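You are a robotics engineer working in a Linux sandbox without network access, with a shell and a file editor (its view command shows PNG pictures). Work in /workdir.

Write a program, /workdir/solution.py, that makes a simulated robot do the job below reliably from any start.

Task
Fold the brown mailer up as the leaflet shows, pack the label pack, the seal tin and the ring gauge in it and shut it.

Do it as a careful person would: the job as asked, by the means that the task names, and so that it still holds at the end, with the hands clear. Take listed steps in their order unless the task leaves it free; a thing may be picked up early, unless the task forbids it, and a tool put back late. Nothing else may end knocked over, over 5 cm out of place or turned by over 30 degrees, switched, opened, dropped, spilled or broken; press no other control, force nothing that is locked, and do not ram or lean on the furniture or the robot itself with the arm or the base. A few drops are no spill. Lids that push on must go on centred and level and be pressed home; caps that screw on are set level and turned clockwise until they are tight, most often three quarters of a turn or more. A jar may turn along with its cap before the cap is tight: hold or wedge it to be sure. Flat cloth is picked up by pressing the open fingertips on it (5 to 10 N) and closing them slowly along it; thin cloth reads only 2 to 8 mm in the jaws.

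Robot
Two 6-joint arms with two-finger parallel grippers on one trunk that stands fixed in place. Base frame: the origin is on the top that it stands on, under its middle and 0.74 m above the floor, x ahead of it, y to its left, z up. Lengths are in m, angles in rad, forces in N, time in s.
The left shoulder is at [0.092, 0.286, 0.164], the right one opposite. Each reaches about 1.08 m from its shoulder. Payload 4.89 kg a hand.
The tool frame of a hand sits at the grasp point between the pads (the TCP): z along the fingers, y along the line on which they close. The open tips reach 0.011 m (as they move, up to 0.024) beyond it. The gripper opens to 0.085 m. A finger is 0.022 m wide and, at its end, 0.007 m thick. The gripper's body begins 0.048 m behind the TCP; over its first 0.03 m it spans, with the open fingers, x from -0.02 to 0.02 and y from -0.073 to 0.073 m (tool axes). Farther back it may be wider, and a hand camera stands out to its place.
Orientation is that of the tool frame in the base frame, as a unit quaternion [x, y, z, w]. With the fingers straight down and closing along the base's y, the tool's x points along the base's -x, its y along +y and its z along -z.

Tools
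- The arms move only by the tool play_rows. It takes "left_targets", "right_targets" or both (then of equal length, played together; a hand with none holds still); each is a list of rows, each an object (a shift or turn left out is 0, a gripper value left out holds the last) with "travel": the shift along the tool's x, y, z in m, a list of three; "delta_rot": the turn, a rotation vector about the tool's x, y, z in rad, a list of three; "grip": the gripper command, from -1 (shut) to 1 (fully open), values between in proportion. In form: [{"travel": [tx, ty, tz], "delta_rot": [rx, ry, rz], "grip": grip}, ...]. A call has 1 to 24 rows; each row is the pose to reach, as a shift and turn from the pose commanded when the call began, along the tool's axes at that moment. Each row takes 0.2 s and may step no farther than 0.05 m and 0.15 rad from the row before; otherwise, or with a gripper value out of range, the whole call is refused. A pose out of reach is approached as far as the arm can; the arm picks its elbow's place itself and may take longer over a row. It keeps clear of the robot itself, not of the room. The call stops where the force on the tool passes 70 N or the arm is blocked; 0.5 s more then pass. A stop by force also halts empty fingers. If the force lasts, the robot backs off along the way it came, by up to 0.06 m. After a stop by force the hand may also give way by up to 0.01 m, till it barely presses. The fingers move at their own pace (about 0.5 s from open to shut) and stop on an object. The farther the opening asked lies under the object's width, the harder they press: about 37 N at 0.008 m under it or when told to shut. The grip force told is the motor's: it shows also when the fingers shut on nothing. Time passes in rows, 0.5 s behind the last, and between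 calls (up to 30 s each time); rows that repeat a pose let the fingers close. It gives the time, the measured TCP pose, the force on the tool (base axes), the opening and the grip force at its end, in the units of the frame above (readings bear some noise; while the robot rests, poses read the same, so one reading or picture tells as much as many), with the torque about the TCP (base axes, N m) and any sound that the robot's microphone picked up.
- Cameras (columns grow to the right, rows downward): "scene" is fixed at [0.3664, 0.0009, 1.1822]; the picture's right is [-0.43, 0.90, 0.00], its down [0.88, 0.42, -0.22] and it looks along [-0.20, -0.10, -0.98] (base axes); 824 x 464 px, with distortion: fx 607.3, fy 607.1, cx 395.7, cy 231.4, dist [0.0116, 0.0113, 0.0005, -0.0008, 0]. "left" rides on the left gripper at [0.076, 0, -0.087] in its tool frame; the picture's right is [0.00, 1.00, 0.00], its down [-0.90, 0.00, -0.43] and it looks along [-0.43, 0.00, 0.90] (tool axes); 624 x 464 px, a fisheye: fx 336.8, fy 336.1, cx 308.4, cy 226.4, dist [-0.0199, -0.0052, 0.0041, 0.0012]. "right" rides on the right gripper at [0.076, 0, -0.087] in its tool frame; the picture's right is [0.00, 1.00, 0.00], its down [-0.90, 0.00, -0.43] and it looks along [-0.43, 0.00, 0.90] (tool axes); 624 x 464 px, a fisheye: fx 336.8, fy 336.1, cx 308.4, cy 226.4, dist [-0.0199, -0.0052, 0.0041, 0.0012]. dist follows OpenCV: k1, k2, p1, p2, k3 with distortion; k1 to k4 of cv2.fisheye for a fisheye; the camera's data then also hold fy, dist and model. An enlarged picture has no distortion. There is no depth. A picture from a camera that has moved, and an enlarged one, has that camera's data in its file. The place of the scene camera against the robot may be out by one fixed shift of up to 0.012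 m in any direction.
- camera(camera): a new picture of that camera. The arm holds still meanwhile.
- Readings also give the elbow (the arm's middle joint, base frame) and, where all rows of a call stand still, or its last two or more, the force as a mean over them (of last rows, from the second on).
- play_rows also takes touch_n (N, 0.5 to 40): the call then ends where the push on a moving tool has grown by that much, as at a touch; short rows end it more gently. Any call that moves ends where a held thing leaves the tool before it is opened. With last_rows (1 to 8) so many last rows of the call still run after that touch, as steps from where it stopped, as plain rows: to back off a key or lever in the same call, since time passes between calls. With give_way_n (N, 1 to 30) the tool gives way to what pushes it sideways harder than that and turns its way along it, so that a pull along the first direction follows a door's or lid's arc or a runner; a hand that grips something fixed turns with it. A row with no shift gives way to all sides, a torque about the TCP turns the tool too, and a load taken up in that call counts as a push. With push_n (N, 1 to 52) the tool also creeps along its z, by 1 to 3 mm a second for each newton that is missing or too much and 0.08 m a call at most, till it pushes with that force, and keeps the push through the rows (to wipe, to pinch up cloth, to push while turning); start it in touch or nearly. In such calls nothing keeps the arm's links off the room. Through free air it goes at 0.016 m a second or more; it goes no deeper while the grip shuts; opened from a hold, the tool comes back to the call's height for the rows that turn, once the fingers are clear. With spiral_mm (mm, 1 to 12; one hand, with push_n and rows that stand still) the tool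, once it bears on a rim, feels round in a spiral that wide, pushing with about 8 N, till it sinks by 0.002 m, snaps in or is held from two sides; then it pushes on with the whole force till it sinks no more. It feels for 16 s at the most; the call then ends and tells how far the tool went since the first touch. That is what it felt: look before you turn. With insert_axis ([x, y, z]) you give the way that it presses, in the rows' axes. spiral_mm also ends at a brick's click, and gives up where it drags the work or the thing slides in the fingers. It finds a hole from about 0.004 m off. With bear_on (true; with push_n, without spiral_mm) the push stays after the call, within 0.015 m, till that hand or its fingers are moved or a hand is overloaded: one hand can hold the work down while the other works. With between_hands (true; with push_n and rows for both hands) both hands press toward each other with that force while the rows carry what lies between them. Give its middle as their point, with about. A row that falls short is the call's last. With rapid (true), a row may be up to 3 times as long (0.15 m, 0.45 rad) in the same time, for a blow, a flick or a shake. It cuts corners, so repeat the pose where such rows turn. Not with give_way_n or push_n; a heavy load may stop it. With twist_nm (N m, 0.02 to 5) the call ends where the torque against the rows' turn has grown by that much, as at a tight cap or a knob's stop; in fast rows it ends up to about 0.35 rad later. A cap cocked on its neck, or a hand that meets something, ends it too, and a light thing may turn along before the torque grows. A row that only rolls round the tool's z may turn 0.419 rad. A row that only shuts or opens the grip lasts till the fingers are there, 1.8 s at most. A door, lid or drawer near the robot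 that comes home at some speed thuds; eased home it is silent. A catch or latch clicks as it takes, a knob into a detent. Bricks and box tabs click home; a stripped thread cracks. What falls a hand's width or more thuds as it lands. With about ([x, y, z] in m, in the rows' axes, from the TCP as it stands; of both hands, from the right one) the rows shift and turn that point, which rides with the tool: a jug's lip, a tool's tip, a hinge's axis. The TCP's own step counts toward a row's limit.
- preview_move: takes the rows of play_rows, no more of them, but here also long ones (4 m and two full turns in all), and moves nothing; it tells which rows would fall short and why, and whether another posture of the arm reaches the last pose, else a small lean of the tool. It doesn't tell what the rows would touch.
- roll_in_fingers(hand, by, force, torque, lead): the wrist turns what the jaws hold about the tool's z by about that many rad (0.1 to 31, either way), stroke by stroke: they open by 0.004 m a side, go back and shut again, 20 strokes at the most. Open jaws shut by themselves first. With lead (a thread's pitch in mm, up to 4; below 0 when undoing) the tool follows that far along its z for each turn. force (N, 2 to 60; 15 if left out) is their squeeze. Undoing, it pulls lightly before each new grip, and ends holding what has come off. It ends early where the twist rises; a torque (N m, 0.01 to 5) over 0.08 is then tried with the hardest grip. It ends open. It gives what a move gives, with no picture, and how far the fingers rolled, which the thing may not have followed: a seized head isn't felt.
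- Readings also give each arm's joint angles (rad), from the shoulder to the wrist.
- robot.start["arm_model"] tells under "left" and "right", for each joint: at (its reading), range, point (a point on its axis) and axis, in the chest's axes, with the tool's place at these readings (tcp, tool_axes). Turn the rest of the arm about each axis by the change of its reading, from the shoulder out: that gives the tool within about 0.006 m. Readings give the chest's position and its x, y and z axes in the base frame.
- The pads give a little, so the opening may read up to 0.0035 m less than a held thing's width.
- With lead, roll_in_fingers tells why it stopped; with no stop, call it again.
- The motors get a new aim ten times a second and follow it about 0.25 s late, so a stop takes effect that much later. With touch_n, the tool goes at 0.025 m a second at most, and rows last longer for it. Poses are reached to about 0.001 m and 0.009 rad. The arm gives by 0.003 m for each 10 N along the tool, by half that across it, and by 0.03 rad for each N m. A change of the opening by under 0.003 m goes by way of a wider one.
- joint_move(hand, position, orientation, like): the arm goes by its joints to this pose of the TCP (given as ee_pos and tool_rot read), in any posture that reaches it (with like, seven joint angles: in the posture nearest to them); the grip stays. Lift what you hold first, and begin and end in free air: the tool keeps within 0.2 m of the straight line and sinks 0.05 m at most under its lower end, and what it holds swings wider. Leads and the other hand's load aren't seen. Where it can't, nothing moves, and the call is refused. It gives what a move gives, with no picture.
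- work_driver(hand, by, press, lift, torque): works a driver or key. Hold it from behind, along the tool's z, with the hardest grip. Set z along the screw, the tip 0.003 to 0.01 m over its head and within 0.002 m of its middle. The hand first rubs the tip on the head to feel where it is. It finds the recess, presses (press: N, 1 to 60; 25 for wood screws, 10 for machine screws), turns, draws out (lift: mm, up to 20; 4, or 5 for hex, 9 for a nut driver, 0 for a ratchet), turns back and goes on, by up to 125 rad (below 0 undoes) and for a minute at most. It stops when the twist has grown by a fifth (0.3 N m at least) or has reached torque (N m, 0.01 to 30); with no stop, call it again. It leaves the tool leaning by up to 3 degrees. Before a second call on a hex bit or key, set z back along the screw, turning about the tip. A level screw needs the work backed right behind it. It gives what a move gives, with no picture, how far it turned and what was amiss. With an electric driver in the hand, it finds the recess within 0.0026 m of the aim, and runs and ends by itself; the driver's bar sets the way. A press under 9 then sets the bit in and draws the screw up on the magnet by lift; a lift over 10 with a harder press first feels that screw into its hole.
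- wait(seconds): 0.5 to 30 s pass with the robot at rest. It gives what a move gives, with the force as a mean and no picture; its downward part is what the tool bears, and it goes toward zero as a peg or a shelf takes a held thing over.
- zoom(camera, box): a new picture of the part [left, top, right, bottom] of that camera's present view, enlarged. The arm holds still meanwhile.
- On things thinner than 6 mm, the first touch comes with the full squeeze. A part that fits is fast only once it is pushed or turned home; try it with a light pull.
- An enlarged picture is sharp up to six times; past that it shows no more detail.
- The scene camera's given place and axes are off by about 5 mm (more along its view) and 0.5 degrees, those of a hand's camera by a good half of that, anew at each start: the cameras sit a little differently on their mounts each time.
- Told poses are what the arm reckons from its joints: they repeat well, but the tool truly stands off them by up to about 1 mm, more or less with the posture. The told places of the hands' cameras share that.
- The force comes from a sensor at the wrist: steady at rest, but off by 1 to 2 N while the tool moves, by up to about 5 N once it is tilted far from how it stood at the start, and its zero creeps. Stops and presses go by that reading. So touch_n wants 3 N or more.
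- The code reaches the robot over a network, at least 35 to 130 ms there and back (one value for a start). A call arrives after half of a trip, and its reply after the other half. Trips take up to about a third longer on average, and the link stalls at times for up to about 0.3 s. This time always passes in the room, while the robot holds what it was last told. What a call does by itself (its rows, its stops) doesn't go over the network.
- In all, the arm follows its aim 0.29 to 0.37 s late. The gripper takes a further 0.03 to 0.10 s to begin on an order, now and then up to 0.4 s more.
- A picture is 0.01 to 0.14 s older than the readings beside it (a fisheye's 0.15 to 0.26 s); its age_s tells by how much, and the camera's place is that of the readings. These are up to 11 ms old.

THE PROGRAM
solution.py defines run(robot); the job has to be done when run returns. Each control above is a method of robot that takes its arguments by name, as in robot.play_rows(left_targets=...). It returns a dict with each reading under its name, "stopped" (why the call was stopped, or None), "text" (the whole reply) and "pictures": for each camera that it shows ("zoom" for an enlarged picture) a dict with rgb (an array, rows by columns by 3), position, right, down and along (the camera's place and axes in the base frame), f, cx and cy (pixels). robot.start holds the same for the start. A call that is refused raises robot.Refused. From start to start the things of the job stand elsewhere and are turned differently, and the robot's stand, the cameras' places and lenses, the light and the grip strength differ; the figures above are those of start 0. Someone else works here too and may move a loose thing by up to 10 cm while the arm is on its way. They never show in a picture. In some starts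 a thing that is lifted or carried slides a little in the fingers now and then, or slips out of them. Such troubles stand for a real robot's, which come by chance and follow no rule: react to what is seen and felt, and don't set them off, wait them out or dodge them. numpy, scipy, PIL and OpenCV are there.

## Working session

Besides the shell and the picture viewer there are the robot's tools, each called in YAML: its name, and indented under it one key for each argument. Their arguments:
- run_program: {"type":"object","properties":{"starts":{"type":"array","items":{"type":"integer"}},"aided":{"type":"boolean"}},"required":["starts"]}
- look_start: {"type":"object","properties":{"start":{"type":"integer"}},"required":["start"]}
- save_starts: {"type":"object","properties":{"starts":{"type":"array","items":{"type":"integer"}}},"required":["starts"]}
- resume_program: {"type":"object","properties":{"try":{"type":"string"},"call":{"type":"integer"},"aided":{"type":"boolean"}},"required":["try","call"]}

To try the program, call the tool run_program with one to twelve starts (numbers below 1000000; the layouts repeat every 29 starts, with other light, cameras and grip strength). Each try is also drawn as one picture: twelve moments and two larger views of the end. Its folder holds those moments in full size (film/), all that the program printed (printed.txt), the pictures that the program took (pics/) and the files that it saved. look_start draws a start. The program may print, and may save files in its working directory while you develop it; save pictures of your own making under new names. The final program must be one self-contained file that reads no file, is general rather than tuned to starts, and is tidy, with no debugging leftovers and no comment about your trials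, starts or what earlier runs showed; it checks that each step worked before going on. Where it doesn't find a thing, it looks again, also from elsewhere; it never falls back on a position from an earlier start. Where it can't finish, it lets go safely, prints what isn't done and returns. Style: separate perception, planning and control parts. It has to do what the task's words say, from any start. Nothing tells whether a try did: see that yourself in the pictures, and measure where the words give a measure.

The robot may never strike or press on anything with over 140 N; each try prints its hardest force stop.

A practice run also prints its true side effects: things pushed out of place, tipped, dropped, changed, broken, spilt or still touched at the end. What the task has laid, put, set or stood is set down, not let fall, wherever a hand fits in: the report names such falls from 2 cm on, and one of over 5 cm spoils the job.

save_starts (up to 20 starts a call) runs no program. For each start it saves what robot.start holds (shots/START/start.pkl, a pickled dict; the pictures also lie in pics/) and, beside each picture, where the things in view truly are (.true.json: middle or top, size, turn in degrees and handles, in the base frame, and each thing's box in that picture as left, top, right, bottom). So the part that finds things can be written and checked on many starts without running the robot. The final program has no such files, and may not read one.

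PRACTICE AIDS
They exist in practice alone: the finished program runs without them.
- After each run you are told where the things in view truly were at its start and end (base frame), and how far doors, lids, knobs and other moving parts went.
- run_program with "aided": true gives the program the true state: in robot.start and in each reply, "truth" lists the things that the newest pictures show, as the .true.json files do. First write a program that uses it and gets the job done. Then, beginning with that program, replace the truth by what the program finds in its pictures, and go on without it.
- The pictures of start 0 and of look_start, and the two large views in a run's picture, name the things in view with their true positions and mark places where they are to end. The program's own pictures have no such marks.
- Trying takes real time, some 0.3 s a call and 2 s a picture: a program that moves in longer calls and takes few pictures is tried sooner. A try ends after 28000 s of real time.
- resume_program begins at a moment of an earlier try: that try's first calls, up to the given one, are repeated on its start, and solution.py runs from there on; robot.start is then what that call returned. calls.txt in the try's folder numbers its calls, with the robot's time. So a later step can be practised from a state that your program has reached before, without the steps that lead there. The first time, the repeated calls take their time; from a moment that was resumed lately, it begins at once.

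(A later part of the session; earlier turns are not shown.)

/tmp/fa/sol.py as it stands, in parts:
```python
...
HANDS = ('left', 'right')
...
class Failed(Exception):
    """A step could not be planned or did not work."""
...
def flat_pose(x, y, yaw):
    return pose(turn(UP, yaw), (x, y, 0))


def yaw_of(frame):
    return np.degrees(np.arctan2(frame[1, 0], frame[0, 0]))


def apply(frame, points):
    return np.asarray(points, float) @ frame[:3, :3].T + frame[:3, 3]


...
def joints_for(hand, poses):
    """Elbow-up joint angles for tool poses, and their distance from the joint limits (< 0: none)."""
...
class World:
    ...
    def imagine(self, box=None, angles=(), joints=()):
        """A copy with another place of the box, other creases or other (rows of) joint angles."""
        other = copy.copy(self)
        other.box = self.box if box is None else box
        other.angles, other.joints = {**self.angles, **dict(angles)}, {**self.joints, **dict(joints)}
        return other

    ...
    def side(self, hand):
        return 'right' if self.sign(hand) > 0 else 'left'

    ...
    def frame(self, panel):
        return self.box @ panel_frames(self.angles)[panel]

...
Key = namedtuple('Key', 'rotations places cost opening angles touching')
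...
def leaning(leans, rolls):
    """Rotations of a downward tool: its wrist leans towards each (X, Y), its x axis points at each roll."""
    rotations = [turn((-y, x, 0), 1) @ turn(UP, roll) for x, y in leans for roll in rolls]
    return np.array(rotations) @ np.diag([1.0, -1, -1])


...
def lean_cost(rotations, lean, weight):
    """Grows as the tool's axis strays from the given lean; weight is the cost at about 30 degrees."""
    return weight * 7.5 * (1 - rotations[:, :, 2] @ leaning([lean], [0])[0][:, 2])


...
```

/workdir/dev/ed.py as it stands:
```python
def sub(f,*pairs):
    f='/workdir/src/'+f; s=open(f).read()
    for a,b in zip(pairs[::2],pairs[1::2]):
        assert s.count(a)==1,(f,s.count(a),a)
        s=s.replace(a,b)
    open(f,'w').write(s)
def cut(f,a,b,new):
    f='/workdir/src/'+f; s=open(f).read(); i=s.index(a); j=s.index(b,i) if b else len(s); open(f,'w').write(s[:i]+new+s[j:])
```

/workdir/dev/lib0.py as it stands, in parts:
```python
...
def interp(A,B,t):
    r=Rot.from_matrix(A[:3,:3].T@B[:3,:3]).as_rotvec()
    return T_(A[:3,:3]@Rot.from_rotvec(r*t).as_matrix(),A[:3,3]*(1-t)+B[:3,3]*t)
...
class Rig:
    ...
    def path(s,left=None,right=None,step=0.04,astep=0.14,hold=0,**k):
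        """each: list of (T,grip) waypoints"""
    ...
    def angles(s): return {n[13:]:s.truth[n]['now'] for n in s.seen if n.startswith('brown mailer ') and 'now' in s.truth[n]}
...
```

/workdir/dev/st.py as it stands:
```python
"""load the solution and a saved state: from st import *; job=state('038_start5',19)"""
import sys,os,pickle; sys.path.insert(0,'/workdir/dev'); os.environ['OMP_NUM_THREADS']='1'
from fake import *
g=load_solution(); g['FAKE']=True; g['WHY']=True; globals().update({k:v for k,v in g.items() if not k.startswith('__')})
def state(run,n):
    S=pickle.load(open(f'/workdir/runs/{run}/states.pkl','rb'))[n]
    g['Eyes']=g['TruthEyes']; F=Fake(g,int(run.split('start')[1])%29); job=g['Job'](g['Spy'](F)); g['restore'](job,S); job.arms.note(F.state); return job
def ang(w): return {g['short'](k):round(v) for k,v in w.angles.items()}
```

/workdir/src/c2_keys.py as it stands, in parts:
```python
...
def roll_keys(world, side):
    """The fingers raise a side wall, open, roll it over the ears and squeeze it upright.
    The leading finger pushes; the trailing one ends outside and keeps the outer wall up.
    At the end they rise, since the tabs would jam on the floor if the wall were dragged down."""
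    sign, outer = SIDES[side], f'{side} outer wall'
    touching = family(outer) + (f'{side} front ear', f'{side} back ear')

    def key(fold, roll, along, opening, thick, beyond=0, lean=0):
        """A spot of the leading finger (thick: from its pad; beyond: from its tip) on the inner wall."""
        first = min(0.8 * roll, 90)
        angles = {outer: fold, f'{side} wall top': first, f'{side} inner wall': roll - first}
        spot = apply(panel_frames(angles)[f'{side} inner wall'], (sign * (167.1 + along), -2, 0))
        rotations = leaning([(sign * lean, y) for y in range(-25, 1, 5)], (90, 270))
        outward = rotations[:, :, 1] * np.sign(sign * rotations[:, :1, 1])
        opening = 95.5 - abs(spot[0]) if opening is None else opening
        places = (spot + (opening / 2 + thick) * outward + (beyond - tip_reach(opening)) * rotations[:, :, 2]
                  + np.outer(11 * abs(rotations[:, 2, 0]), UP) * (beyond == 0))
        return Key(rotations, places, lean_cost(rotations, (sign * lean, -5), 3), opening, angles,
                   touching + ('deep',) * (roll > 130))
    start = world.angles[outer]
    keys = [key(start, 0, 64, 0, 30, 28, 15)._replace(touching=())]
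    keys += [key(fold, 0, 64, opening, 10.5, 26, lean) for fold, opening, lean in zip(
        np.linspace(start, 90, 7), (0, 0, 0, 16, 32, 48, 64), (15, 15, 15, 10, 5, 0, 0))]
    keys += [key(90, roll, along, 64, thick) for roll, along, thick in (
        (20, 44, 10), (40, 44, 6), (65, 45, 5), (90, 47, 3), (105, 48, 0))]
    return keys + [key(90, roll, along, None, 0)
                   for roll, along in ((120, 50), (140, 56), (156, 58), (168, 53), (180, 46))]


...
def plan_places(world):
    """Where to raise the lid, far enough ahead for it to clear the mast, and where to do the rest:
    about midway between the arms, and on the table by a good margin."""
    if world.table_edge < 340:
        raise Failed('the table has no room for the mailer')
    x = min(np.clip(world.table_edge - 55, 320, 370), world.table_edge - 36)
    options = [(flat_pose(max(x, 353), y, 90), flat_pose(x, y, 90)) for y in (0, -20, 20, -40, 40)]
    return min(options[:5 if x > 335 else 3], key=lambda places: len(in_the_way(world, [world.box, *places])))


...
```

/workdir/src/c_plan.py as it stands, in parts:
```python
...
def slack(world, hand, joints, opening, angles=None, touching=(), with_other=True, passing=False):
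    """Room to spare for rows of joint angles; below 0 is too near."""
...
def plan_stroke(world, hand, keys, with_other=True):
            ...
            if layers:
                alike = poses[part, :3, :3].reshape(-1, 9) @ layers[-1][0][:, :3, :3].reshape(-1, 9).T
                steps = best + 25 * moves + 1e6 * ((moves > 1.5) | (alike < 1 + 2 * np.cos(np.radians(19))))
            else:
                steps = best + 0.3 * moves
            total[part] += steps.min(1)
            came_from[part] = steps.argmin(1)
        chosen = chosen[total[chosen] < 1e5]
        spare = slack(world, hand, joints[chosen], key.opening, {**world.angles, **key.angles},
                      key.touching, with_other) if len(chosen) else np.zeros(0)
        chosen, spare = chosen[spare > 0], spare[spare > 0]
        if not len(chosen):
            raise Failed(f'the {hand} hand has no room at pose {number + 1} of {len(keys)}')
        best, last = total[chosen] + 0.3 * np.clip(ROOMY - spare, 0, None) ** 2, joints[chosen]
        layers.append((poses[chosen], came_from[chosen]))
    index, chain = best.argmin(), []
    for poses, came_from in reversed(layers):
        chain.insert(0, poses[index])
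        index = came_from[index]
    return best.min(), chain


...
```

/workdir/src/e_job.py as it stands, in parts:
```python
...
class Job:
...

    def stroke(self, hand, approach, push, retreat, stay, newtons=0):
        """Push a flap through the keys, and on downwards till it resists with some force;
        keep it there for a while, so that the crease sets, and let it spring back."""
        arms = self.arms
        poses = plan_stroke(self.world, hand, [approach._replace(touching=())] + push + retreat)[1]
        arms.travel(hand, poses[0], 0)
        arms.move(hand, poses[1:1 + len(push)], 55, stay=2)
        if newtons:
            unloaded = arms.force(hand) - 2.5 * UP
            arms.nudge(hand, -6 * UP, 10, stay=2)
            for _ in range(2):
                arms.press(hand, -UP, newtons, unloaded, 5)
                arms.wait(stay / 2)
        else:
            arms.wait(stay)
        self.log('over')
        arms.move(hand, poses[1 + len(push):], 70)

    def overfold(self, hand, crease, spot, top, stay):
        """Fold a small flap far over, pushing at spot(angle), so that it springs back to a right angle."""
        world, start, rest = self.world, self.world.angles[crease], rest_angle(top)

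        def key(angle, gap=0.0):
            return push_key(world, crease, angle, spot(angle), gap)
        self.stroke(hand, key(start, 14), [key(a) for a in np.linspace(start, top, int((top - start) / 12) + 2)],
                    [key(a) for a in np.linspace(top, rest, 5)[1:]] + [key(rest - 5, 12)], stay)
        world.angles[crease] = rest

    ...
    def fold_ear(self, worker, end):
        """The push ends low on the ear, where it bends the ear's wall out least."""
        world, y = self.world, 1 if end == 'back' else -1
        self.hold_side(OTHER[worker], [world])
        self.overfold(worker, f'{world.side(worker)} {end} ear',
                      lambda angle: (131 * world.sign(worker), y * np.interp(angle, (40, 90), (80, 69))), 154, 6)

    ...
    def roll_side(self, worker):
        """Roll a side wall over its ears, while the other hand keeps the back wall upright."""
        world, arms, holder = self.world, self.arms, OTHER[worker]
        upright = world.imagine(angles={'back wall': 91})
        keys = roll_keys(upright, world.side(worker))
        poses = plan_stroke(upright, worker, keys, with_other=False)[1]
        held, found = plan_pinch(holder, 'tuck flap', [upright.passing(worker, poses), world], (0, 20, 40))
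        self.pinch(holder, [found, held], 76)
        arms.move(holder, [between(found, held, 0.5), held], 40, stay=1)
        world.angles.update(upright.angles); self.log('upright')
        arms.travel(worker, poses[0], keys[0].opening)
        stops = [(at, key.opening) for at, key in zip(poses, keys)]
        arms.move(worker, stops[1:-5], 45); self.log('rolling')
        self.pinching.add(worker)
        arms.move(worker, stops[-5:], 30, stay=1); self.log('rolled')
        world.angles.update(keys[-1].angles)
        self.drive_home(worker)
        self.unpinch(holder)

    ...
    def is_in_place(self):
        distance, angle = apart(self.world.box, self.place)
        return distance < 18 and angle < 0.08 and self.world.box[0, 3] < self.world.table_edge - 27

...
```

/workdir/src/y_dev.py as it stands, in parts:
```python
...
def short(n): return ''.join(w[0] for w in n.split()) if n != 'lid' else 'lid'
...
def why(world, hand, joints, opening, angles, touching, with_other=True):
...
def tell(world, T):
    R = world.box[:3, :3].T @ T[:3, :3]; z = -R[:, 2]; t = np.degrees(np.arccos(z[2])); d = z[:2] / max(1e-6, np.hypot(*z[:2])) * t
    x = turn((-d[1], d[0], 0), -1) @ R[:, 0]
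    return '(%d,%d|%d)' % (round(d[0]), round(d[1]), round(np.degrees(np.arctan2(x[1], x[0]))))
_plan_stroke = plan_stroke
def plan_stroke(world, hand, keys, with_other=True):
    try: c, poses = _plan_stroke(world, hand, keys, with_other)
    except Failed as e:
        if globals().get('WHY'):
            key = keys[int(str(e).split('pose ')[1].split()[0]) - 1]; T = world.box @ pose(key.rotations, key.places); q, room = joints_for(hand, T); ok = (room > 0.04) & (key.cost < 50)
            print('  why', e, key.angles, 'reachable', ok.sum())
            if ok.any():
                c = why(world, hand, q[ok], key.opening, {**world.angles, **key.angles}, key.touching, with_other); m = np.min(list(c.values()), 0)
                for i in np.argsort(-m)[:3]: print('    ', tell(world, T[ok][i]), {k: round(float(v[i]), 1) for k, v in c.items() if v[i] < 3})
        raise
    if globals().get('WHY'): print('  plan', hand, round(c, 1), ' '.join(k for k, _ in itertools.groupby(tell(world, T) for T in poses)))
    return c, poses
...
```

```bash
cd /workdir; for s in 30 31 33 36 37 38 40 45; do echo "#### $s"; grep -v '^ *$' runs/043_start$s/printed.txt | awk '/^== /{p=0} /^== .* back ear/{p=1}  p' | grep -v see | cut -c1-150 ; done
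```

```text
#### 30
== 5 folding the left back ear 110
114 281s over F [0,2,25] [-3,-1,0] bw=79 lbe=153
119 292s after F [0,1,25] [-4,-1,0] lbe=90 box [0 2 2] 0 0
== 7 folding the right back ear 126
136 355s over F [2,-3,1] [-10,0,24] bw=72 low=4 rbe=150 rlw=59 row=-2 box [-3  2  9] 1 4
141 366s after F [1,-3,1] [-9,0,24] lid=-2 low=0 rbe=88 rlw=32 row=0 box [0 2 2] 0 0
#### 31
== 6 folding the left back ear 128
132 316s over F [0,3,26] [0,-1,0] bw=79 lbe=152 box [-1  2  2] 0 0
137 327s after F [-1,3,25] [-1,1,0] lbe=89 box [-1  2  2] 0 0
== 8 folding the right back ear 144
154 391s over F [-1,0,0] [1,5,26] bw=75 rbe=156 box [ 0 -2  2] -1 0
159 402s after F [-1,1,0] [1,4,26] rbe=92 box [0 2 2] 0 0
#### 33
== 5 folding the left back ear 102
106 262s over F [1,4,29] [-3,0,-1] bw=79 lbe=154
111 273s after F [1,4,29] [-2,2,-1] bw=78 lbe=91
== 7 folding the right back ear 118
128 336s over F [2,0,1] [-2,5,26] bw=70 rbe=157 box [ 0 -3  2] -1 0
133 346s after F [2,0,2] [-2,5,25] rbe=92
#### 36
== 5 folding the right back ear 110
114 277s over F [2,0,-1] [1,3,25] bw=78 rbe=153
118 284s after F [2,1,-2] [1,3,25] rbe=90
== 7 folding the left back ear 125
136 348s over F [1,6,28] [1,0,0] bw=76 lbe=154 box [ 2 -1  2] 0 0
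140 355s after F [2,6,27] [2,1,0] lbe=91
#### 37
== 6 folding the left back ear 129
132 307s over F [1,4,27] [-2,-1,-1] bw=79 lbe=153
136 314s after F [1,4,27] [-2,0,-2] bw=77 lbe=90
== 8 folding the right back ear 143
153 376s over F [4,0,1] [-11,-2,22] bw=74 low=4 rbe=139 rlw=69 row=-5 box [-13   4   8] 3 4
159 389s after F [0,0,-2] [0,0,-2] bw=78 lid=-1 low=1 rbe=82 rlw=38 row=-2 box [3 2 2] 0 1
#### 38
== 6 folding the left back ear 127
131 319s over F [0,3,25] [-1,-1,1] bw=79 lbe=155
136 330s after F [0,3,25] [0,-1,1] lbe=92
== 8 folding the right back ear 143
154 395s over F [1,0,0] [0,4,27] bw=76 rbe=158 box [-1 -2  2] 0 0
159 406s after F [2,1,0] [-1,4,26] rbe=94
#### 40
== 6 folding the left back ear 123
126 301s over F [1,1,24] [0,-1,1] bw=79 lbe=152
130 308s after F [1,1,24] [1,-1,0] lbe=90
== 8 folding the right back ear 137
146 368s over F [1,-2,0] [0,5,26] rbe=157 box [ 0 -2  2] 0 0
150 374s after F [1,-1,-1] [0,5,26] bw=76 rbe=93 box [2 1 2] 0 0
#### 45
== 7 folding the left back ear 146
150 342s over F [1,3,27] [0,-2,0] bw=78 lbe=153 box [-3  1  2] 1 0
154 349s after F [1,3,27] [-1,0,-2] lbe=91 box [-3  2  2] 1 0
== 9 folding the right back ear 161
171 411s over F [1,0,1] [-1,7,29] rbe=152 box [-2  0  2] 0 0
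175 417s after F [0,1,0] [-1,6,28] bw=76 rbe=90
```

```bash
cd /workdir; cat > /tmp/ear2.py <<'E'
from st import *
import sys
for run,n in [('043_start37',8),('043_start37',6),('043_start36',7),('043_start38',8)]:
    job=state(run,n); w=job.world; print(run,n,ang(w), job.holding and job.holding.hand)
    _ps=g['plan_stroke']
    def ps(world,hand,keys,with_other=True):
        c,poses=_ps(world,hand,keys,with_other)
        for p,k in list(zip(poses,keys))[:9]:
            c2=why(world,hand,joints_for(hand,p)[0],0,{**world.angles,**k.angles},k.touching)
            print('   ',{short(a):round(b) for a,b in k.angles.items()},tell(world,p),np.round(apply(np.linalg.inv(world.box)@p,(0,0,24))),{a:round(float(v[0]),1) for a,v in c2.items() if v[0]<12})
        return c,poses
    g['plan_stroke']=ps
    hand=[h for h in HANDS if w.angles[w.side(h)+' back ear']<50][0] if n!=6 else 'right'
    job.fold_ear(hand,'back'); g['plan_stroke']=_ps
E
dev/P /tmp/ear2.py | grep -v '#'
```

```text
043_start37 8 {'f': 0, 'fw': 80, 'bw': 74, 'lid': 5, 'tf': 0, 'lfe': 89, 'lbe': 89, 'llw': 2, 'low': 1, 'lwt': 0, 'liw': -2, 'rfe': 2, 'rbe': -3, 'rlw': -1, 'row': 4, 'rwt': 0, 'riw': 0} left
  fixed right floor 0.5 (-10,-20|60) [-182.    8.    7.]
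  plan left 53.4 (40,-10|45) (40,-10|30) (30,-10|15) (20,-10|0) (20,-20|0)
    {'rbe': -3} (40,-10|45) [129.  94.  16.] {'own': 5.6, 'rbe': 4.1}
    {'rbe': -3} (40,-10|30) [130.  80.  19.] {'rbe': 6.6}
    {'rbe': 8} (40,-10|30) [133.  71.  22.] {'rbe': 7.8}
    {'rbe': 19} (40,-10|30) [133.  62.  24.] {'rbe': 9.3, 'rlw': 11.8}
    {'rbe': 31} (40,-10|30) [132.  53.  27.] {'rbe': 10.9, 'rlw': 11.8}
    {'rbe': 42} (40,-10|30) [129.  45.  29.] {}
    {'rbe': 53} (40,-10|30) [124.  37.  28.] {}
    {'rbe': 64} (30,-10|15) [119.  31.  28.] {'rbe': 11.6, 'rlw': 7.8}
    {'rbe': 75} (30,-10|15) [111.  25.  27.] {'rbe': 11.9, 'rlw': 9.7}
043_start37 6 {'f': 0, 'fw': 84, 'bw': 81, 'lid': 4, 'tf': -1, 'lfe': 0, 'lbe': 1, 'llw': 1, 'low': 0, 'lwt': 0, 'liw': -1, 'rfe': 3, 'rbe': -3, 'rlw': -2, 'row': 3, 'rwt': 0, 'riw': 0} left
  plan right 44.5 (-40,-10|-30) (-40,-10|-15) (-30,-10|0) (-30,-10|15) (-20,-10|30) (-20,-20|30)
    {'lbe': 1} (-40,-10|-30) [-132.   90.   20.] {'own': 7.1, 'lbe': 4.9}
    {'lbe': 1} (-40,-10|-30) [-131.   74.   22.] {'lbe': 6.9}
    {'lbe': 13} (-40,-10|-30) [-133.   65.   24.] {'lbe': 9.0}
    {'lbe': 25} (-40,-10|-30) [-133.   55.   26.] {'lbe': 11.5}
    {'lbe': 36} (-40,-10|-30) [-130.   46.   27.] {'llw': 9.4}
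    {'lbe': 48} (-40,-10|-15) [-126.   38.   27.] {}
    {'lbe': 60} (-30,-10|0) [-121.   30.   25.] {'lbe': 10.1, 'llw': 8.5}
    {'lbe': 72} (-30,-10|15) [-114.   24.   23.] {'lbe': 11.1}
    {'lbe': 83} (-20,-10|30) [-106.   20.   22.] {'lid': 8.0, 'tf': 11.3, 'lbe': 6.6, 'llw': 7.2}
043_start36 7 {'f': 0, 'fw': 79, 'bw': 75, 'lid': 4, 'tf': -2, 'lfe': 4, 'lbe': -3, 'llw': -2, 'low': 3, 'lwt': 0, 'liw': 1, 'rfe': 89, 'rbe': 90, 'rlw': -1, 'row': 1, 'rwt': 0, 'riw': -1} right
  fixed left floor 0.4 (10,-20|120) [182.   8.   7.]
  plan right 47.5 (-50,-10|-45) (-40,-10|-30) (-30,-10|-15) (-20,-10|0) (-10,-10|15) (-10,-20|15) (-20,-20|0)
    {'lbe': -3} (-50,-10|-45) [-129.   93.   16.] {'own': 7.7, 'table': 11.6, 'lbe': 7.7, 'liw': 9.5}
    {'lbe': -3} (-50,-10|-45) [-130.   78.   20.] {'lbe': 7.1}
    {'lbe': 8} (-50,-10|-45) [-132.   69.   23.] {'lbe': 8.0}
    {'lbe': 20} (-50,-10|-45) [-133.   61.   25.] {'lbe': 10.4}
    {'lbe': 31} (-50,-10|-45) [-131.   52.   27.] {}
    {'lbe': 42} (-40,-10|-30) [-129.   45.   28.] {}
    {'lbe': 53} (-40,-10|-30) [-124.   37.   28.] {}
    {'lbe': 64} (-30,-10|-15) [-118.   30.   27.] {'lbe': 11.8, 'llw': 7.9}
    {'lbe': 76} (-30,-10|-15) [-111.   25.   26.] {'lbe': 12.0, 'llw': 10.0}
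043_start38 8 {'f': 0, 'fw': 80, 'bw': 75, 'lid': 4, 'tf': 0, 'lfe': 91, 'lbe': 90, 'llw': 0, 'low': 2, 'lwt': 0, 'liw': -3, 'rfe': 2, 'rbe': -2, 'rlw': -1, 'row': 3, 'rwt': 0, 'riw': -2} left
  fixed right floor 0.5 (-10,-20|60) [-182.    8.    7.]
  plan left 51.4 (40,-10|45) (30,-10|30) (20,-10|15) (20,-10|0) (20,-10|-15) (20,-20|-15)
    {'rbe': -2} (40,-10|45) [130.  93.  16.] {'own': 5.6, 'rbe': 4.6}
    {'rbe': -2} (40,-10|45) [130.  78.  20.] {'rbe': 6.8, 'rlw': 5.2}
    {'rbe': 9} (40,-10|45) [133.  69.  23.] {'rbe': 7.7, 'rlw': 4.2}
    {'rbe': 20} (40,-10|45) [133.  60.  25.] {'rbe': 8.6, 'rlw': 5.9}
    {'rbe': 31} (40,-10|45) [131.  52.  27.] {'rbe': 10.0, 'rlw': 9.4}
    {'rbe': 42} (40,-10|45) [128.  44.  29.] {'rbe': 11.4, 'rlw': 11.5}
    {'rbe': 54} (40,-10|45) [124.  36.  28.] {}
    {'rbe': 65} (30,-10|30) [118.  30.  27.] {'rbe': 10.2, 'rlw': 6.6}
    {'rbe': 76} (20,-10|15) [111.  25.  26.] {'rbe': 6.5, 'rlw': 6.5}
```

```bash
cd /workdir; python3 - <<'E'
import sys; sys.path.insert(0,'dev')
from ed import *
sub('c_plan.py','''def plan_stroke(world, hand, keys, with_other=True):
    """The cheapest smooth chain of poses through the keys: its cost and the poses in the base frame."""''',
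'''def plan_stroke(world, hand, keys, with_other=True, sway=()):
    """The cheapest smooth chain of poses through the keys: its cost and the poses in the base frame.
    There must be room also if the back wall, and the lid with it, sways to these angles."""''',
'''        spare = slack(world, hand, joints[chosen], key.opening, {**world.angles, **key.angles},
                      key.touching, with_other) if len(chosen) else np.zeros(0)
        chosen, spare = chosen[spare > 0], spare[spare > 0]
        if not len(chosen):
            raise Failed(f'the {hand} hand has no room at pose {number + 1} of {len(keys)}')
''','''        spare = np.full(len(chosen), np.inf)
        for swayed in [{}] + [{'back wall': angle} for angle in sway]:
            if len(chosen):
                spare = np.minimum(spare, slack(world, hand, joints[chosen], key.opening,
                                                {**world.angles, **key.angles, **swayed}, key.touching, with_other))
                chosen, spare = chosen[spare > 0], spare[spare > 0]
        if not len(chosen):
            raise Failed(f'the {hand} hand has no room at pose {number + 1} of {len(keys)}')
''')
sub('y_dev.py','''def plan_stroke(world, hand, keys, with_other=True):
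    try: c, poses = _plan_stroke(world, hand, keys, with_other)''','''def plan_stroke(world, hand, keys, with_other=True, sway=()):
    try: c, poses = _plan_stroke(world, hand, keys, with_other, sway)''')
sub('e_job.py','''    def stroke(self, hand, approach, push, retreat, stay, newtons=0):''','''    def stroke(self, hand, approach, push, retreat, stay, newtons=0, sway=()):''',
'''+ push + retreat)[1]''','''+ push + retreat, sway=sway)[1]''',
'''    def overfold(self, hand, crease, spot, top, stay):''','''    def overfold(self, hand, crease, spot, top, stay, sway=()):''',
'''[key(rest - 5, 12)], stay)''','''[key(rest - 5, 12)], stay, 0, sway)''',
'''y * np.interp(angle, (40, 90), (80, 69))), 154, 6)''','''y * np.interp(angle, (40, 90), (80, 69))), 154, 6,
                      (84, 91) if end == 'back' else ())''')
sub('c2_keys.py','''min(np.clip(world.table_edge - 55, 320, 370), world.table_edge - 36)''','''min(np.clip(world.table_edge - 55, 325, 370), world.table_edge - 25)''')
sub('e_job.py','self.world.table_edge - 27','self.world.table_edge - 17')
E
dev/B; sed -i 's/def ps(world,hand,keys,with_other=True):/def ps(world,hand,keys,with_other=True,sway=()):/; s/c,poses=_ps(world,hand,keys,with_other)/c,poses=_ps(world,hand,keys,with_other,sway)/; s/\[:9\]/[:12]/; s/{\*\*world.angles,\*\*k.angles}/{**world.angles,**k.angles,"back wall":91}/' /tmp/ear2.py; dev/P /tmp/ear2.py | grep -v '#'
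```

```text
043_start37 8 {'f': 0, 'fw': 80, 'bw': 74, 'lid': 5, 'tf': 0, 'lfe': 89, 'lbe': 89, 'llw': 2, 'low': 1, 'lwt': 0, 'liw': -2, 'rfe': 2, 'rbe': -3, 'rlw': -1, 'row': 4, 'rwt': 0, 'riw': 0} left
  fixed right floor 0.5 (-10,-20|60) [-182.    8.    7.]
  plan left 66.2 (40,-10|-135) (50,-10|-120) (40,-20|-120) (30,-20|-120) (30,-30|-120)
    {'rbe': -3} (40,-10|-135) [129.  94.  16.] {'own': 5.6, 'rbe': 10.3, 'rlw': 7.6}
    {'rbe': -3} (50,-10|-120) [130.  77.  20.] {'own': 7.9, 'rbe': 5.6, 'riw': 10.4}
    {'rbe': 8} (50,-10|-120) [132.  69.  23.] {'rbe': 8.9}
    {'rbe': 19} (50,-10|-120) [133.  60.  25.] {}
    {'rbe': 31} (50,-10|-120) [131.  52.  27.] {}
    {'rbe': 42} (50,-10|-120) [128.  45.  29.] {'rlw': 9.4}
    {'rbe': 53} (50,-10|-120) [124.  37.  28.] {'rlw': 8.5}
    {'rbe': 64} (40,-20|-120) [118.  31.  28.] {'rlw': 8.4}
    {'rbe': 75} (30,-20|-120) [111.  25.  26.] {}
    {'rbe': 87} (30,-20|-120) [102.  21.  25.] {'rbe': 11.8}
    {'rbe': 98} (30,-20|-120) [93. 20. 25.] {'rbe': 10.0}
    {'rbe': 109} (30,-20|-120) [83. 20. 25.] {'rbe': 7.9}
043_start37 6 {'f': 0, 'fw': 84, 'bw': 81, 'lid': 4, 'tf': -1, 'lfe': 0, 'lbe': 1, 'llw': 1, 'low': 0, 'lwt': 0, 'liw': -1, 'rfe': 3, 'rbe': -3, 'rlw': -2, 'row': 3, 'rwt': 0, 'riw': 0} left
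  plan right 54.2 (-40,-10|-45) (-50,-10|-60) (-40,-20|-60) (-30,-20|-60) (-30,-30|-60)
    {'lbe': 1} (-40,-10|-45) [-132.   89.   20.] {'own': 8.2, 'lbe': 11.1, 'llw': 11.2}
    {'lbe': 1} (-40,-10|-45) [-131.   74.   23.] {'lbe': 6.1}
    {'lbe': 13} (-40,-10|-45) [-133.   64.   24.] {'lbe': 8.8}
    {'lbe': 25} (-50,-10|-60) [-132.   54.   26.] {}
    {'lbe': 36} (-50,-10|-60) [-130.   45.   27.] {'llw': 10.8}
    {'lbe': 48} (-50,-10|-60) [-126.   37.   27.] {'llw': 9.8}
    {'lbe': 60} (-40,-20|-60) [-121.   30.   25.] {'llw': 8.1}
    {'lbe': 72} (-30,-20|-60) [-114.   24.   23.] {}
    {'lbe': 83} (-30,-20|-60) [-105.   20.   22.] {'lbe': 11.1}
    {'lbe': 95} (-30,-20|-60) [-95.  17.  20.] {'lbe': 9.5}
    {'lbe': 107} (-30,-20|-60) [-85.  18.  20.] {'lbe': 8.1}
    {'lbe': 119} (-30,-20|-60) [-75.  20.  20.] {'lbe': 6.0, 'llw': 10.6}
043_start36 7 {'f': 0, 'fw': 79, 'bw': 75, 'lid': 4, 'tf': -2, 'lfe': 4, 'lbe': -3, 'llw': -2, 'low': 3, 'lwt': 0, 'liw': 1, 'rfe': 89, 'rbe': 90, 'rlw': -1, 'row': 1, 'rwt': 0, 'riw': -1} right
  fixed left floor 0.4 (10,-20|120) [182.   8.   7.]
  plan right 58.4 (-50,-10|-75) (-40,-20|-60) (-30,-30|-60) (-20,-30|-60)
    {'lbe': -3} (-50,-10|-75) [-130.   89.   17.] {'own': 10.9, 'lbe': 11.4, 'liw': 7.8}
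    {'lbe': -3} (-50,-10|-75) [-130.   75.   21.] {'lbe': 6.2, 'liw': 9.7}
    {'lbe': 8} (-50,-10|-75) [-132.   68.   23.] {'lbe': 8.8, 'llw': 11.9, 'liw': 10.9}
    {'lbe': 20} (-50,-10|-75) [-133.   60.   25.] {'llw': 11.8}
    {'lbe': 31} (-50,-10|-75) [-132.   52.   27.] {}
    {'lbe': 42} (-50,-10|-75) [-129.   44.   28.] {'llw': 10.3}
    {'lbe': 53} (-40,-20|-60) [-124.   37.   28.] {'llw': 6.4}
    {'lbe': 64} (-40,-20|-60) [-118.   30.   27.] {'llw': 11.0}
    {'lbe': 76} (-30,-30|-60) [-111.   25.   26.] {}
    {'lbe': 87} (-20,-30|-60) [-104.   21.   24.] {'lbe': 8.5}
    {'lbe': 98} (-20,-30|-60) [-94.  19.  24.] {'lbe': 8.6}
    {'lbe': 109} (-20,-30|-60) [-84.  19.  24.] {'lfe': 8.8, 'lbe': 8.2}
043_start38 8 {'f': 0, 'fw': 80, 'bw': 75, 'lid': 4, 'tf': 0, 'lfe': 91, 'lbe': 90, 'llw': 0, 'low': 2, 'lwt': 0, 'liw': -3, 'rfe': 2, 'rbe': -2, 'rlw': -1, 'row': 3, 'rwt': 0, 'riw': -2} left
  fixed right floor 0.5 (-10,-20|60) [-182.    8.    7.]
  plan left 64.1 (40,-10|-135) (50,-10|-120) (40,-20|-120) (30,-20|-120) (30,-30|-120)
    {'rbe': -2} (40,-10|-135) [130.  93.  16.] {'own': 5.6, 'rbe': 10.6, 'rlw': 8.4}
    {'rbe': -2} (40,-10|-135) [130.  78.  20.] {'rbe': 5.1}
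    {'rbe': 9} (50,-10|-120) [132.  68.  23.] {'rbe': 9.2}
    {'rbe': 20} (50,-10|-120) [133.  59.  25.] {}
    {'rbe': 31} (50,-10|-120) [131.  52.  27.] {}
    {'rbe': 42} (50,-10|-120) [128.  44.  28.] {'rlw': 9.4}
    {'rbe': 54} (50,-10|-120) [124.  36.  28.] {'rlw': 8.6}
    {'rbe': 65} (40,-20|-120) [118.  30.  27.] {'rlw': 9.0}
    {'rbe': 76} (30,-20|-120) [111.  25.  26.] {}
    {'rbe': 87} (30,-20|-120) [102.  21.  24.] {'rbe': 11.6}
    {'rbe': 98} (30,-20|-120) [92. 19. 24.] {'rbe': 9.9}
    {'rbe': 109} (30,-20|-120) [83. 20. 24.] {'rbe': 7.9}
```

```bash
cd /workdir; python3 - <<'E'
import sys; sys.path.insert(0,'dev')
from ed import *
sub('c2_keys.py','''    At the end they rise, since the tabs would jam on the floor if the wall were dragged down."""''',
'''    At the end they rise, since the tabs would jam on the floor if the wall were dragged down.
    The camera is kept to the front, away from the lid; at first the wrist may have to skew the fingers for that."""''',
'''        rotations = leaning([(sign * lean, y) for y in range(-25, 1, 5)], (90, 270))
''','''        rotations = leaning([(sign * lean, y) for y in range(-20, 1, 5)], range(240, 301, 5) if roll < 100 else [270])
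''',
'''        return Key(rotations, places, lean_cost(rotations, (sign * lean, -5), 3), opening, angles,
                   touching + ('deep',) * (roll > 130))''','''        cost = lean_cost(rotations, (sign * lean, -5), 3) + (10 + opening) * rotations[:, 1, 1] ** 2
        return Key(rotations, places, cost, opening, angles, touching + ('deep',) * (roll > 130))''')
sub('e_job.py',"""        upright = world.imagine(angles={'back wall': 91})
""","""        upright = world if world.locked else world.imagine(angles={'back wall': 91})
""","""plan_stroke(upright, worker, keys, with_other=False)[1]
        held""","""plan_stroke(upright, worker, keys, False, [upright.angles['back wall'] + 3])[1]
        held""")
E
dev/B; cat > /tmp/roll.py <<'E'
from st import *
import sys
for run,n in [('043_start30',10),('043_start30',12),('043_start31',11),('043_start33',10),('043_start36',10),('043_start36',12),('043_start37',11),('043_start37',13),('043_start38',11),('043_start38',13),('043_start40',11),('043_start45',12)]:
  for x in (None,322):
    job=state(run,n); w=job.world
    if x: w.box=flat_pose(x,0,90); w.things={}
    hand=[h for h in HANDS if 14<w.angles[w.side(h)+' outer wall']<50][0]
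    print(run,n,np.round(w.box[:2,3]),round(yaw_of(w.box)),hand,{k:v for k,v in ang(w).items() if k in('bw','lid','tf','llw','rlw')})
    try: job.roll_side(hand)
    except Failed as e: print('FAILED',e)
E
dev/P /tmp/roll.py | grep -v '#' | grep -v '^ *fixed'
```

```text
043_start30 10 [342.  -1.] 90 right {'bw': 75, 'lid': -2, 'tf': 0, 'llw': -1, 'rlw': 0}
  plan right 16.6 (-15,-5|-115) (-15,-5|-110) (-15,-5|-105) (-10,-5|-100) (-5,-5|-95) (0,-5|-90) (0,-10|-90) (0,-15|-90) (0,-10|-90)
043_start30 10 [322.   0.] 90 right {'bw': 75, 'lid': -2, 'tf': 0, 'llw': -1, 'rlw': 0}
  plan right 16.5 (-15,-5|-115) (-15,-5|-110) (-15,-5|-105) (-15,-5|-100) (-10,-5|-95) (-5,-5|-90) (0,-5|-90) (0,-10|-90) (0,-15|-90) (0,-10|-90)
043_start30 12 [341.   1.] 90 left {'bw': 91, 'lid': -3, 'tf': -2, 'llw': -1, 'rlw': 12}
  plan left 16.8 (15,-5|-65) (15,-5|-70) (15,-5|-75) (10,-5|-80) (5,-5|-85) (0,-5|-90) (0,-10|-90) (0,-15|-90)
043_start30 12 [322.   0.] 90 left {'bw': 91, 'lid': -3, 'tf': -2, 'llw': -1, 'rlw': 12}
  plan left 16.8 (15,-5|-65) (15,-5|-70) (15,-5|-75) (10,-5|-85) (5,-5|-90) (0,-5|-90) (0,-10|-90) (0,-15|-90)
043_start31 11 [344.  -1.] 90 right {'bw': 73, 'lid': 2, 'tf': 0, 'llw': 0, 'rlw': -1}
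  plan right 18.3 (-15,-5|-115) (-15,-5|-110) (-15,-5|-105) (-10,-5|-100) (-5,-5|-95) (0,-5|-90) (0,-10|-90) (0,-15|-85) (0,-15|-90)
043_start31 11 [322.   0.] 90 right {'bw': 73, 'lid': 2, 'tf': 0, 'llw': 0, 'rlw': -1}
  plan right 18.1 (-15,-5|-115) (-15,-5|-110) (-15,-5|-105) (-15,-5|-100) (-10,-5|-95) (-5,-5|-90) (0,-5|-90) (0,-10|-90) (0,-15|-85) (0,-15|-90)
043_start33 10 [342.  -0.] 90 right {'bw': 69, 'lid': 4, 'tf': 0, 'llw': 1, 'rlw': 0}
  plan right 19.7 (-15,-5|-110) (-15,-5|-105) (-10,-5|-100) (-5,-5|-95) (0,-5|-90) (0,-10|-90) (0,-15|-90) (0,-20|-90) (0,-15|-90)
043_start33 10 [322.   0.] 90 right {'bw': 69, 'lid': 4, 'tf': 0, 'llw': 1, 'rlw': 0}
  plan right 19.4 (-15,-5|-115) (-15,-5|-110) (-15,-5|-105) (-15,-5|-100) (-10,-5|-95) (-5,-5|-90) (0,-5|-90) (0,-10|-90) (0,-15|-90) (0,-20|-90) (0,-15|-90)
043_start36 10 [370. -40.] 90 left {'bw': 75, 'lid': 1, 'tf': -2, 'llw': -2, 'rlw': -1}
  plan left 13.5 (15,-5|-75) (15,-5|-80) (10,-5|-85) (5,-5|-90) (0,-5|-90) (0,-10|-90) (0,-15|-90)
043_start36 10 [322.   0.] 90 left {'bw': 75, 'lid': 1, 'tf': -2, 'llw': -2, 'rlw': -1}
  plan left 17.1 (15,-5|-65) (15,-5|-70) (15,-5|-75) (15,-5|-80) (10,-5|-85) (5,-5|-90) (0,-5|-90) (0,-10|-90) (0,-15|-90)
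043_start36 12 [371. -40.] 90 right {'bw': 89, 'lid': 2, 'tf': -1, 'llw': 0, 'rlw': 0}
  plan right 22.9 (-15,-5|-120) (-15,-5|-115) (-15,-5|-110) (-10,-5|-105) (-5,-5|-100) (0,-5|-95) (0,-5|-90) (0,-10|-90) (0,-15|-90)
043_start36 12 [322.   0.] 90 right {'bw': 89, 'lid': 2, 'tf': -1, 'llw': 0, 'rlw': 0}
  plan right 17.2 (-15,-5|-115) (-15,-5|-110) (-15,-5|-105) (-10,-5|-95) (-5,-5|-90) (0,-5|-90) (0,-10|-90) (0,-15|-90)
043_start37 11 [343.  -1.] 90 right {'bw': 77, 'lid': -1, 'tf': -2, 'llw': 0, 'rlw': 0}
  plan right 17.3 (-15,-5|-115) (-15,-5|-110) (-15,-5|-105) (-10,-5|-100) (-5,-5|-95) (0,-5|-90) (0,-10|-90) (0,-15|-90)
043_start37 11 [322.   0.] 90 right {'bw': 77, 'lid': -1, 'tf': -2, 'llw': 0, 'rlw': 0}
  plan right 17.4 (-15,-5|-115) (-15,-5|-110) (-15,-5|-105) (-10,-5|-95) (-5,-5|-90) (0,-5|-90) (0,-10|-90) (0,-15|-90)
043_start37 13 [342.   1.] 89 left {'bw': 87, 'lid': 2, 'tf': -2, 'llw': 0, 'rlw': 1}
  plan left 15.4 (15,-5|-65) (15,-5|-70) (15,-5|-75) (10,-5|-80) (5,-5|-85) (0,-5|-90) (0,-10|-90)
043_start37 13 [322.   0.] 90 left {'bw': 87, 'lid': 2, 'tf': -2, 'llw': 0, 'rlw': 1}
  plan left 15.4 (15,-5|-65) (15,-5|-70) (15,-5|-75) (10,-5|-85) (5,-5|-90) (0,-5|-90) (0,-10|-90)
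043_start38 11 [337.  -0.] 90 right {'bw': 73, 'lid': 2, 'tf': 0, 'llw': 0, 'rlw': -2}
  plan right 18.7 (-15,-5|-115) (-15,-5|-110) (-15,-5|-105) (-15,-5|-100) (-10,-5|-95) (-5,-5|-90) (0,-5|-90) (0,-10|-90) (0,-15|-85) (0,-15|-90)
043_start38 11 [322.   0.] 90 right {'bw': 73, 'lid': 2, 'tf': 0, 'llw': 0, 'rlw': -2}
  plan right 18.6 (-15,-5|-115) (-15,-5|-110) (-15,-5|-105) (-15,-5|-100) (-10,-5|-95) (-5,-5|-90) (0,-5|-90) (0,-10|-90) (0,-15|-85) (0,-15|-90)
043_start38 13 [336.   1.] 90 left {'bw': 90, 'lid': 3, 'tf': -1, 'llw': -2, 'rlw': -2}
  plan left 17.5 (15,-5|-65) (15,-5|-70) (15,-5|-75) (10,-5|-80) (5,-5|-85) (0,-5|-90) (0,-10|-90) (0,-15|-90)
043_start38 13 [322.   0.] 90 left {'bw': 90, 'lid': 3, 'tf': -1, 'llw': -2, 'rlw': -2}
  plan left 17.4 (15,-5|-65) (15,-5|-70) (15,-5|-75) (10,-5|-85) (5,-5|-90) (0,-5|-90) (0,-10|-90) (0,-15|-90)
043_start40 11 [342.  -1.] 90 right {'bw': 74, 'lid': 2, 'tf': 0, 'llw': 1, 'rlw': 0}
  plan right 18.9 (-15,-5|-115) (-15,-5|-110) (-15,-5|-105) (-10,-5|-100) (-5,-5|-95) (0,-5|-90) (0,-10|-90) (0,-15|-85) (0,-15|-90)
043_start40 11 [322.   0.] 90 right {'bw': 74, 'lid': 2, 'tf': 0, 'llw': 1, 'rlw': 0}
  plan right 18.7 (-15,-5|-115) (-15,-5|-110) (-15,-5|-105) (-15,-5|-100) (-10,-5|-95) (-5,-5|-90) (0,-5|-90) (0,-10|-90) (0,-15|-85) (0,-15|-90)
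043_start45 12 [371.  -0.] 90 right {'bw': 75, 'lid': 2, 'tf': -1, 'llw': -1, 'rlw': -1}
  plan right 17.7 (-15,-5|-115) (-15,-5|-110) (-15,-5|-105) (-10,-5|-100) (-5,-5|-95) (0,-5|-90) (0,-10|-90) (0,-15|-90)
043_start45 12 [322.   0.] 90 right {'bw': 75, 'lid': 2, 'tf': -1, 'llw': -1, 'rlw': -1}
  plan right 17.9 (-15,-5|-115) (-15,-5|-110) (-15,-5|-105) (-10,-5|-95) (-5,-5|-90) (0,-5|-90) (0,-10|-90) (0,-15|-90)
```

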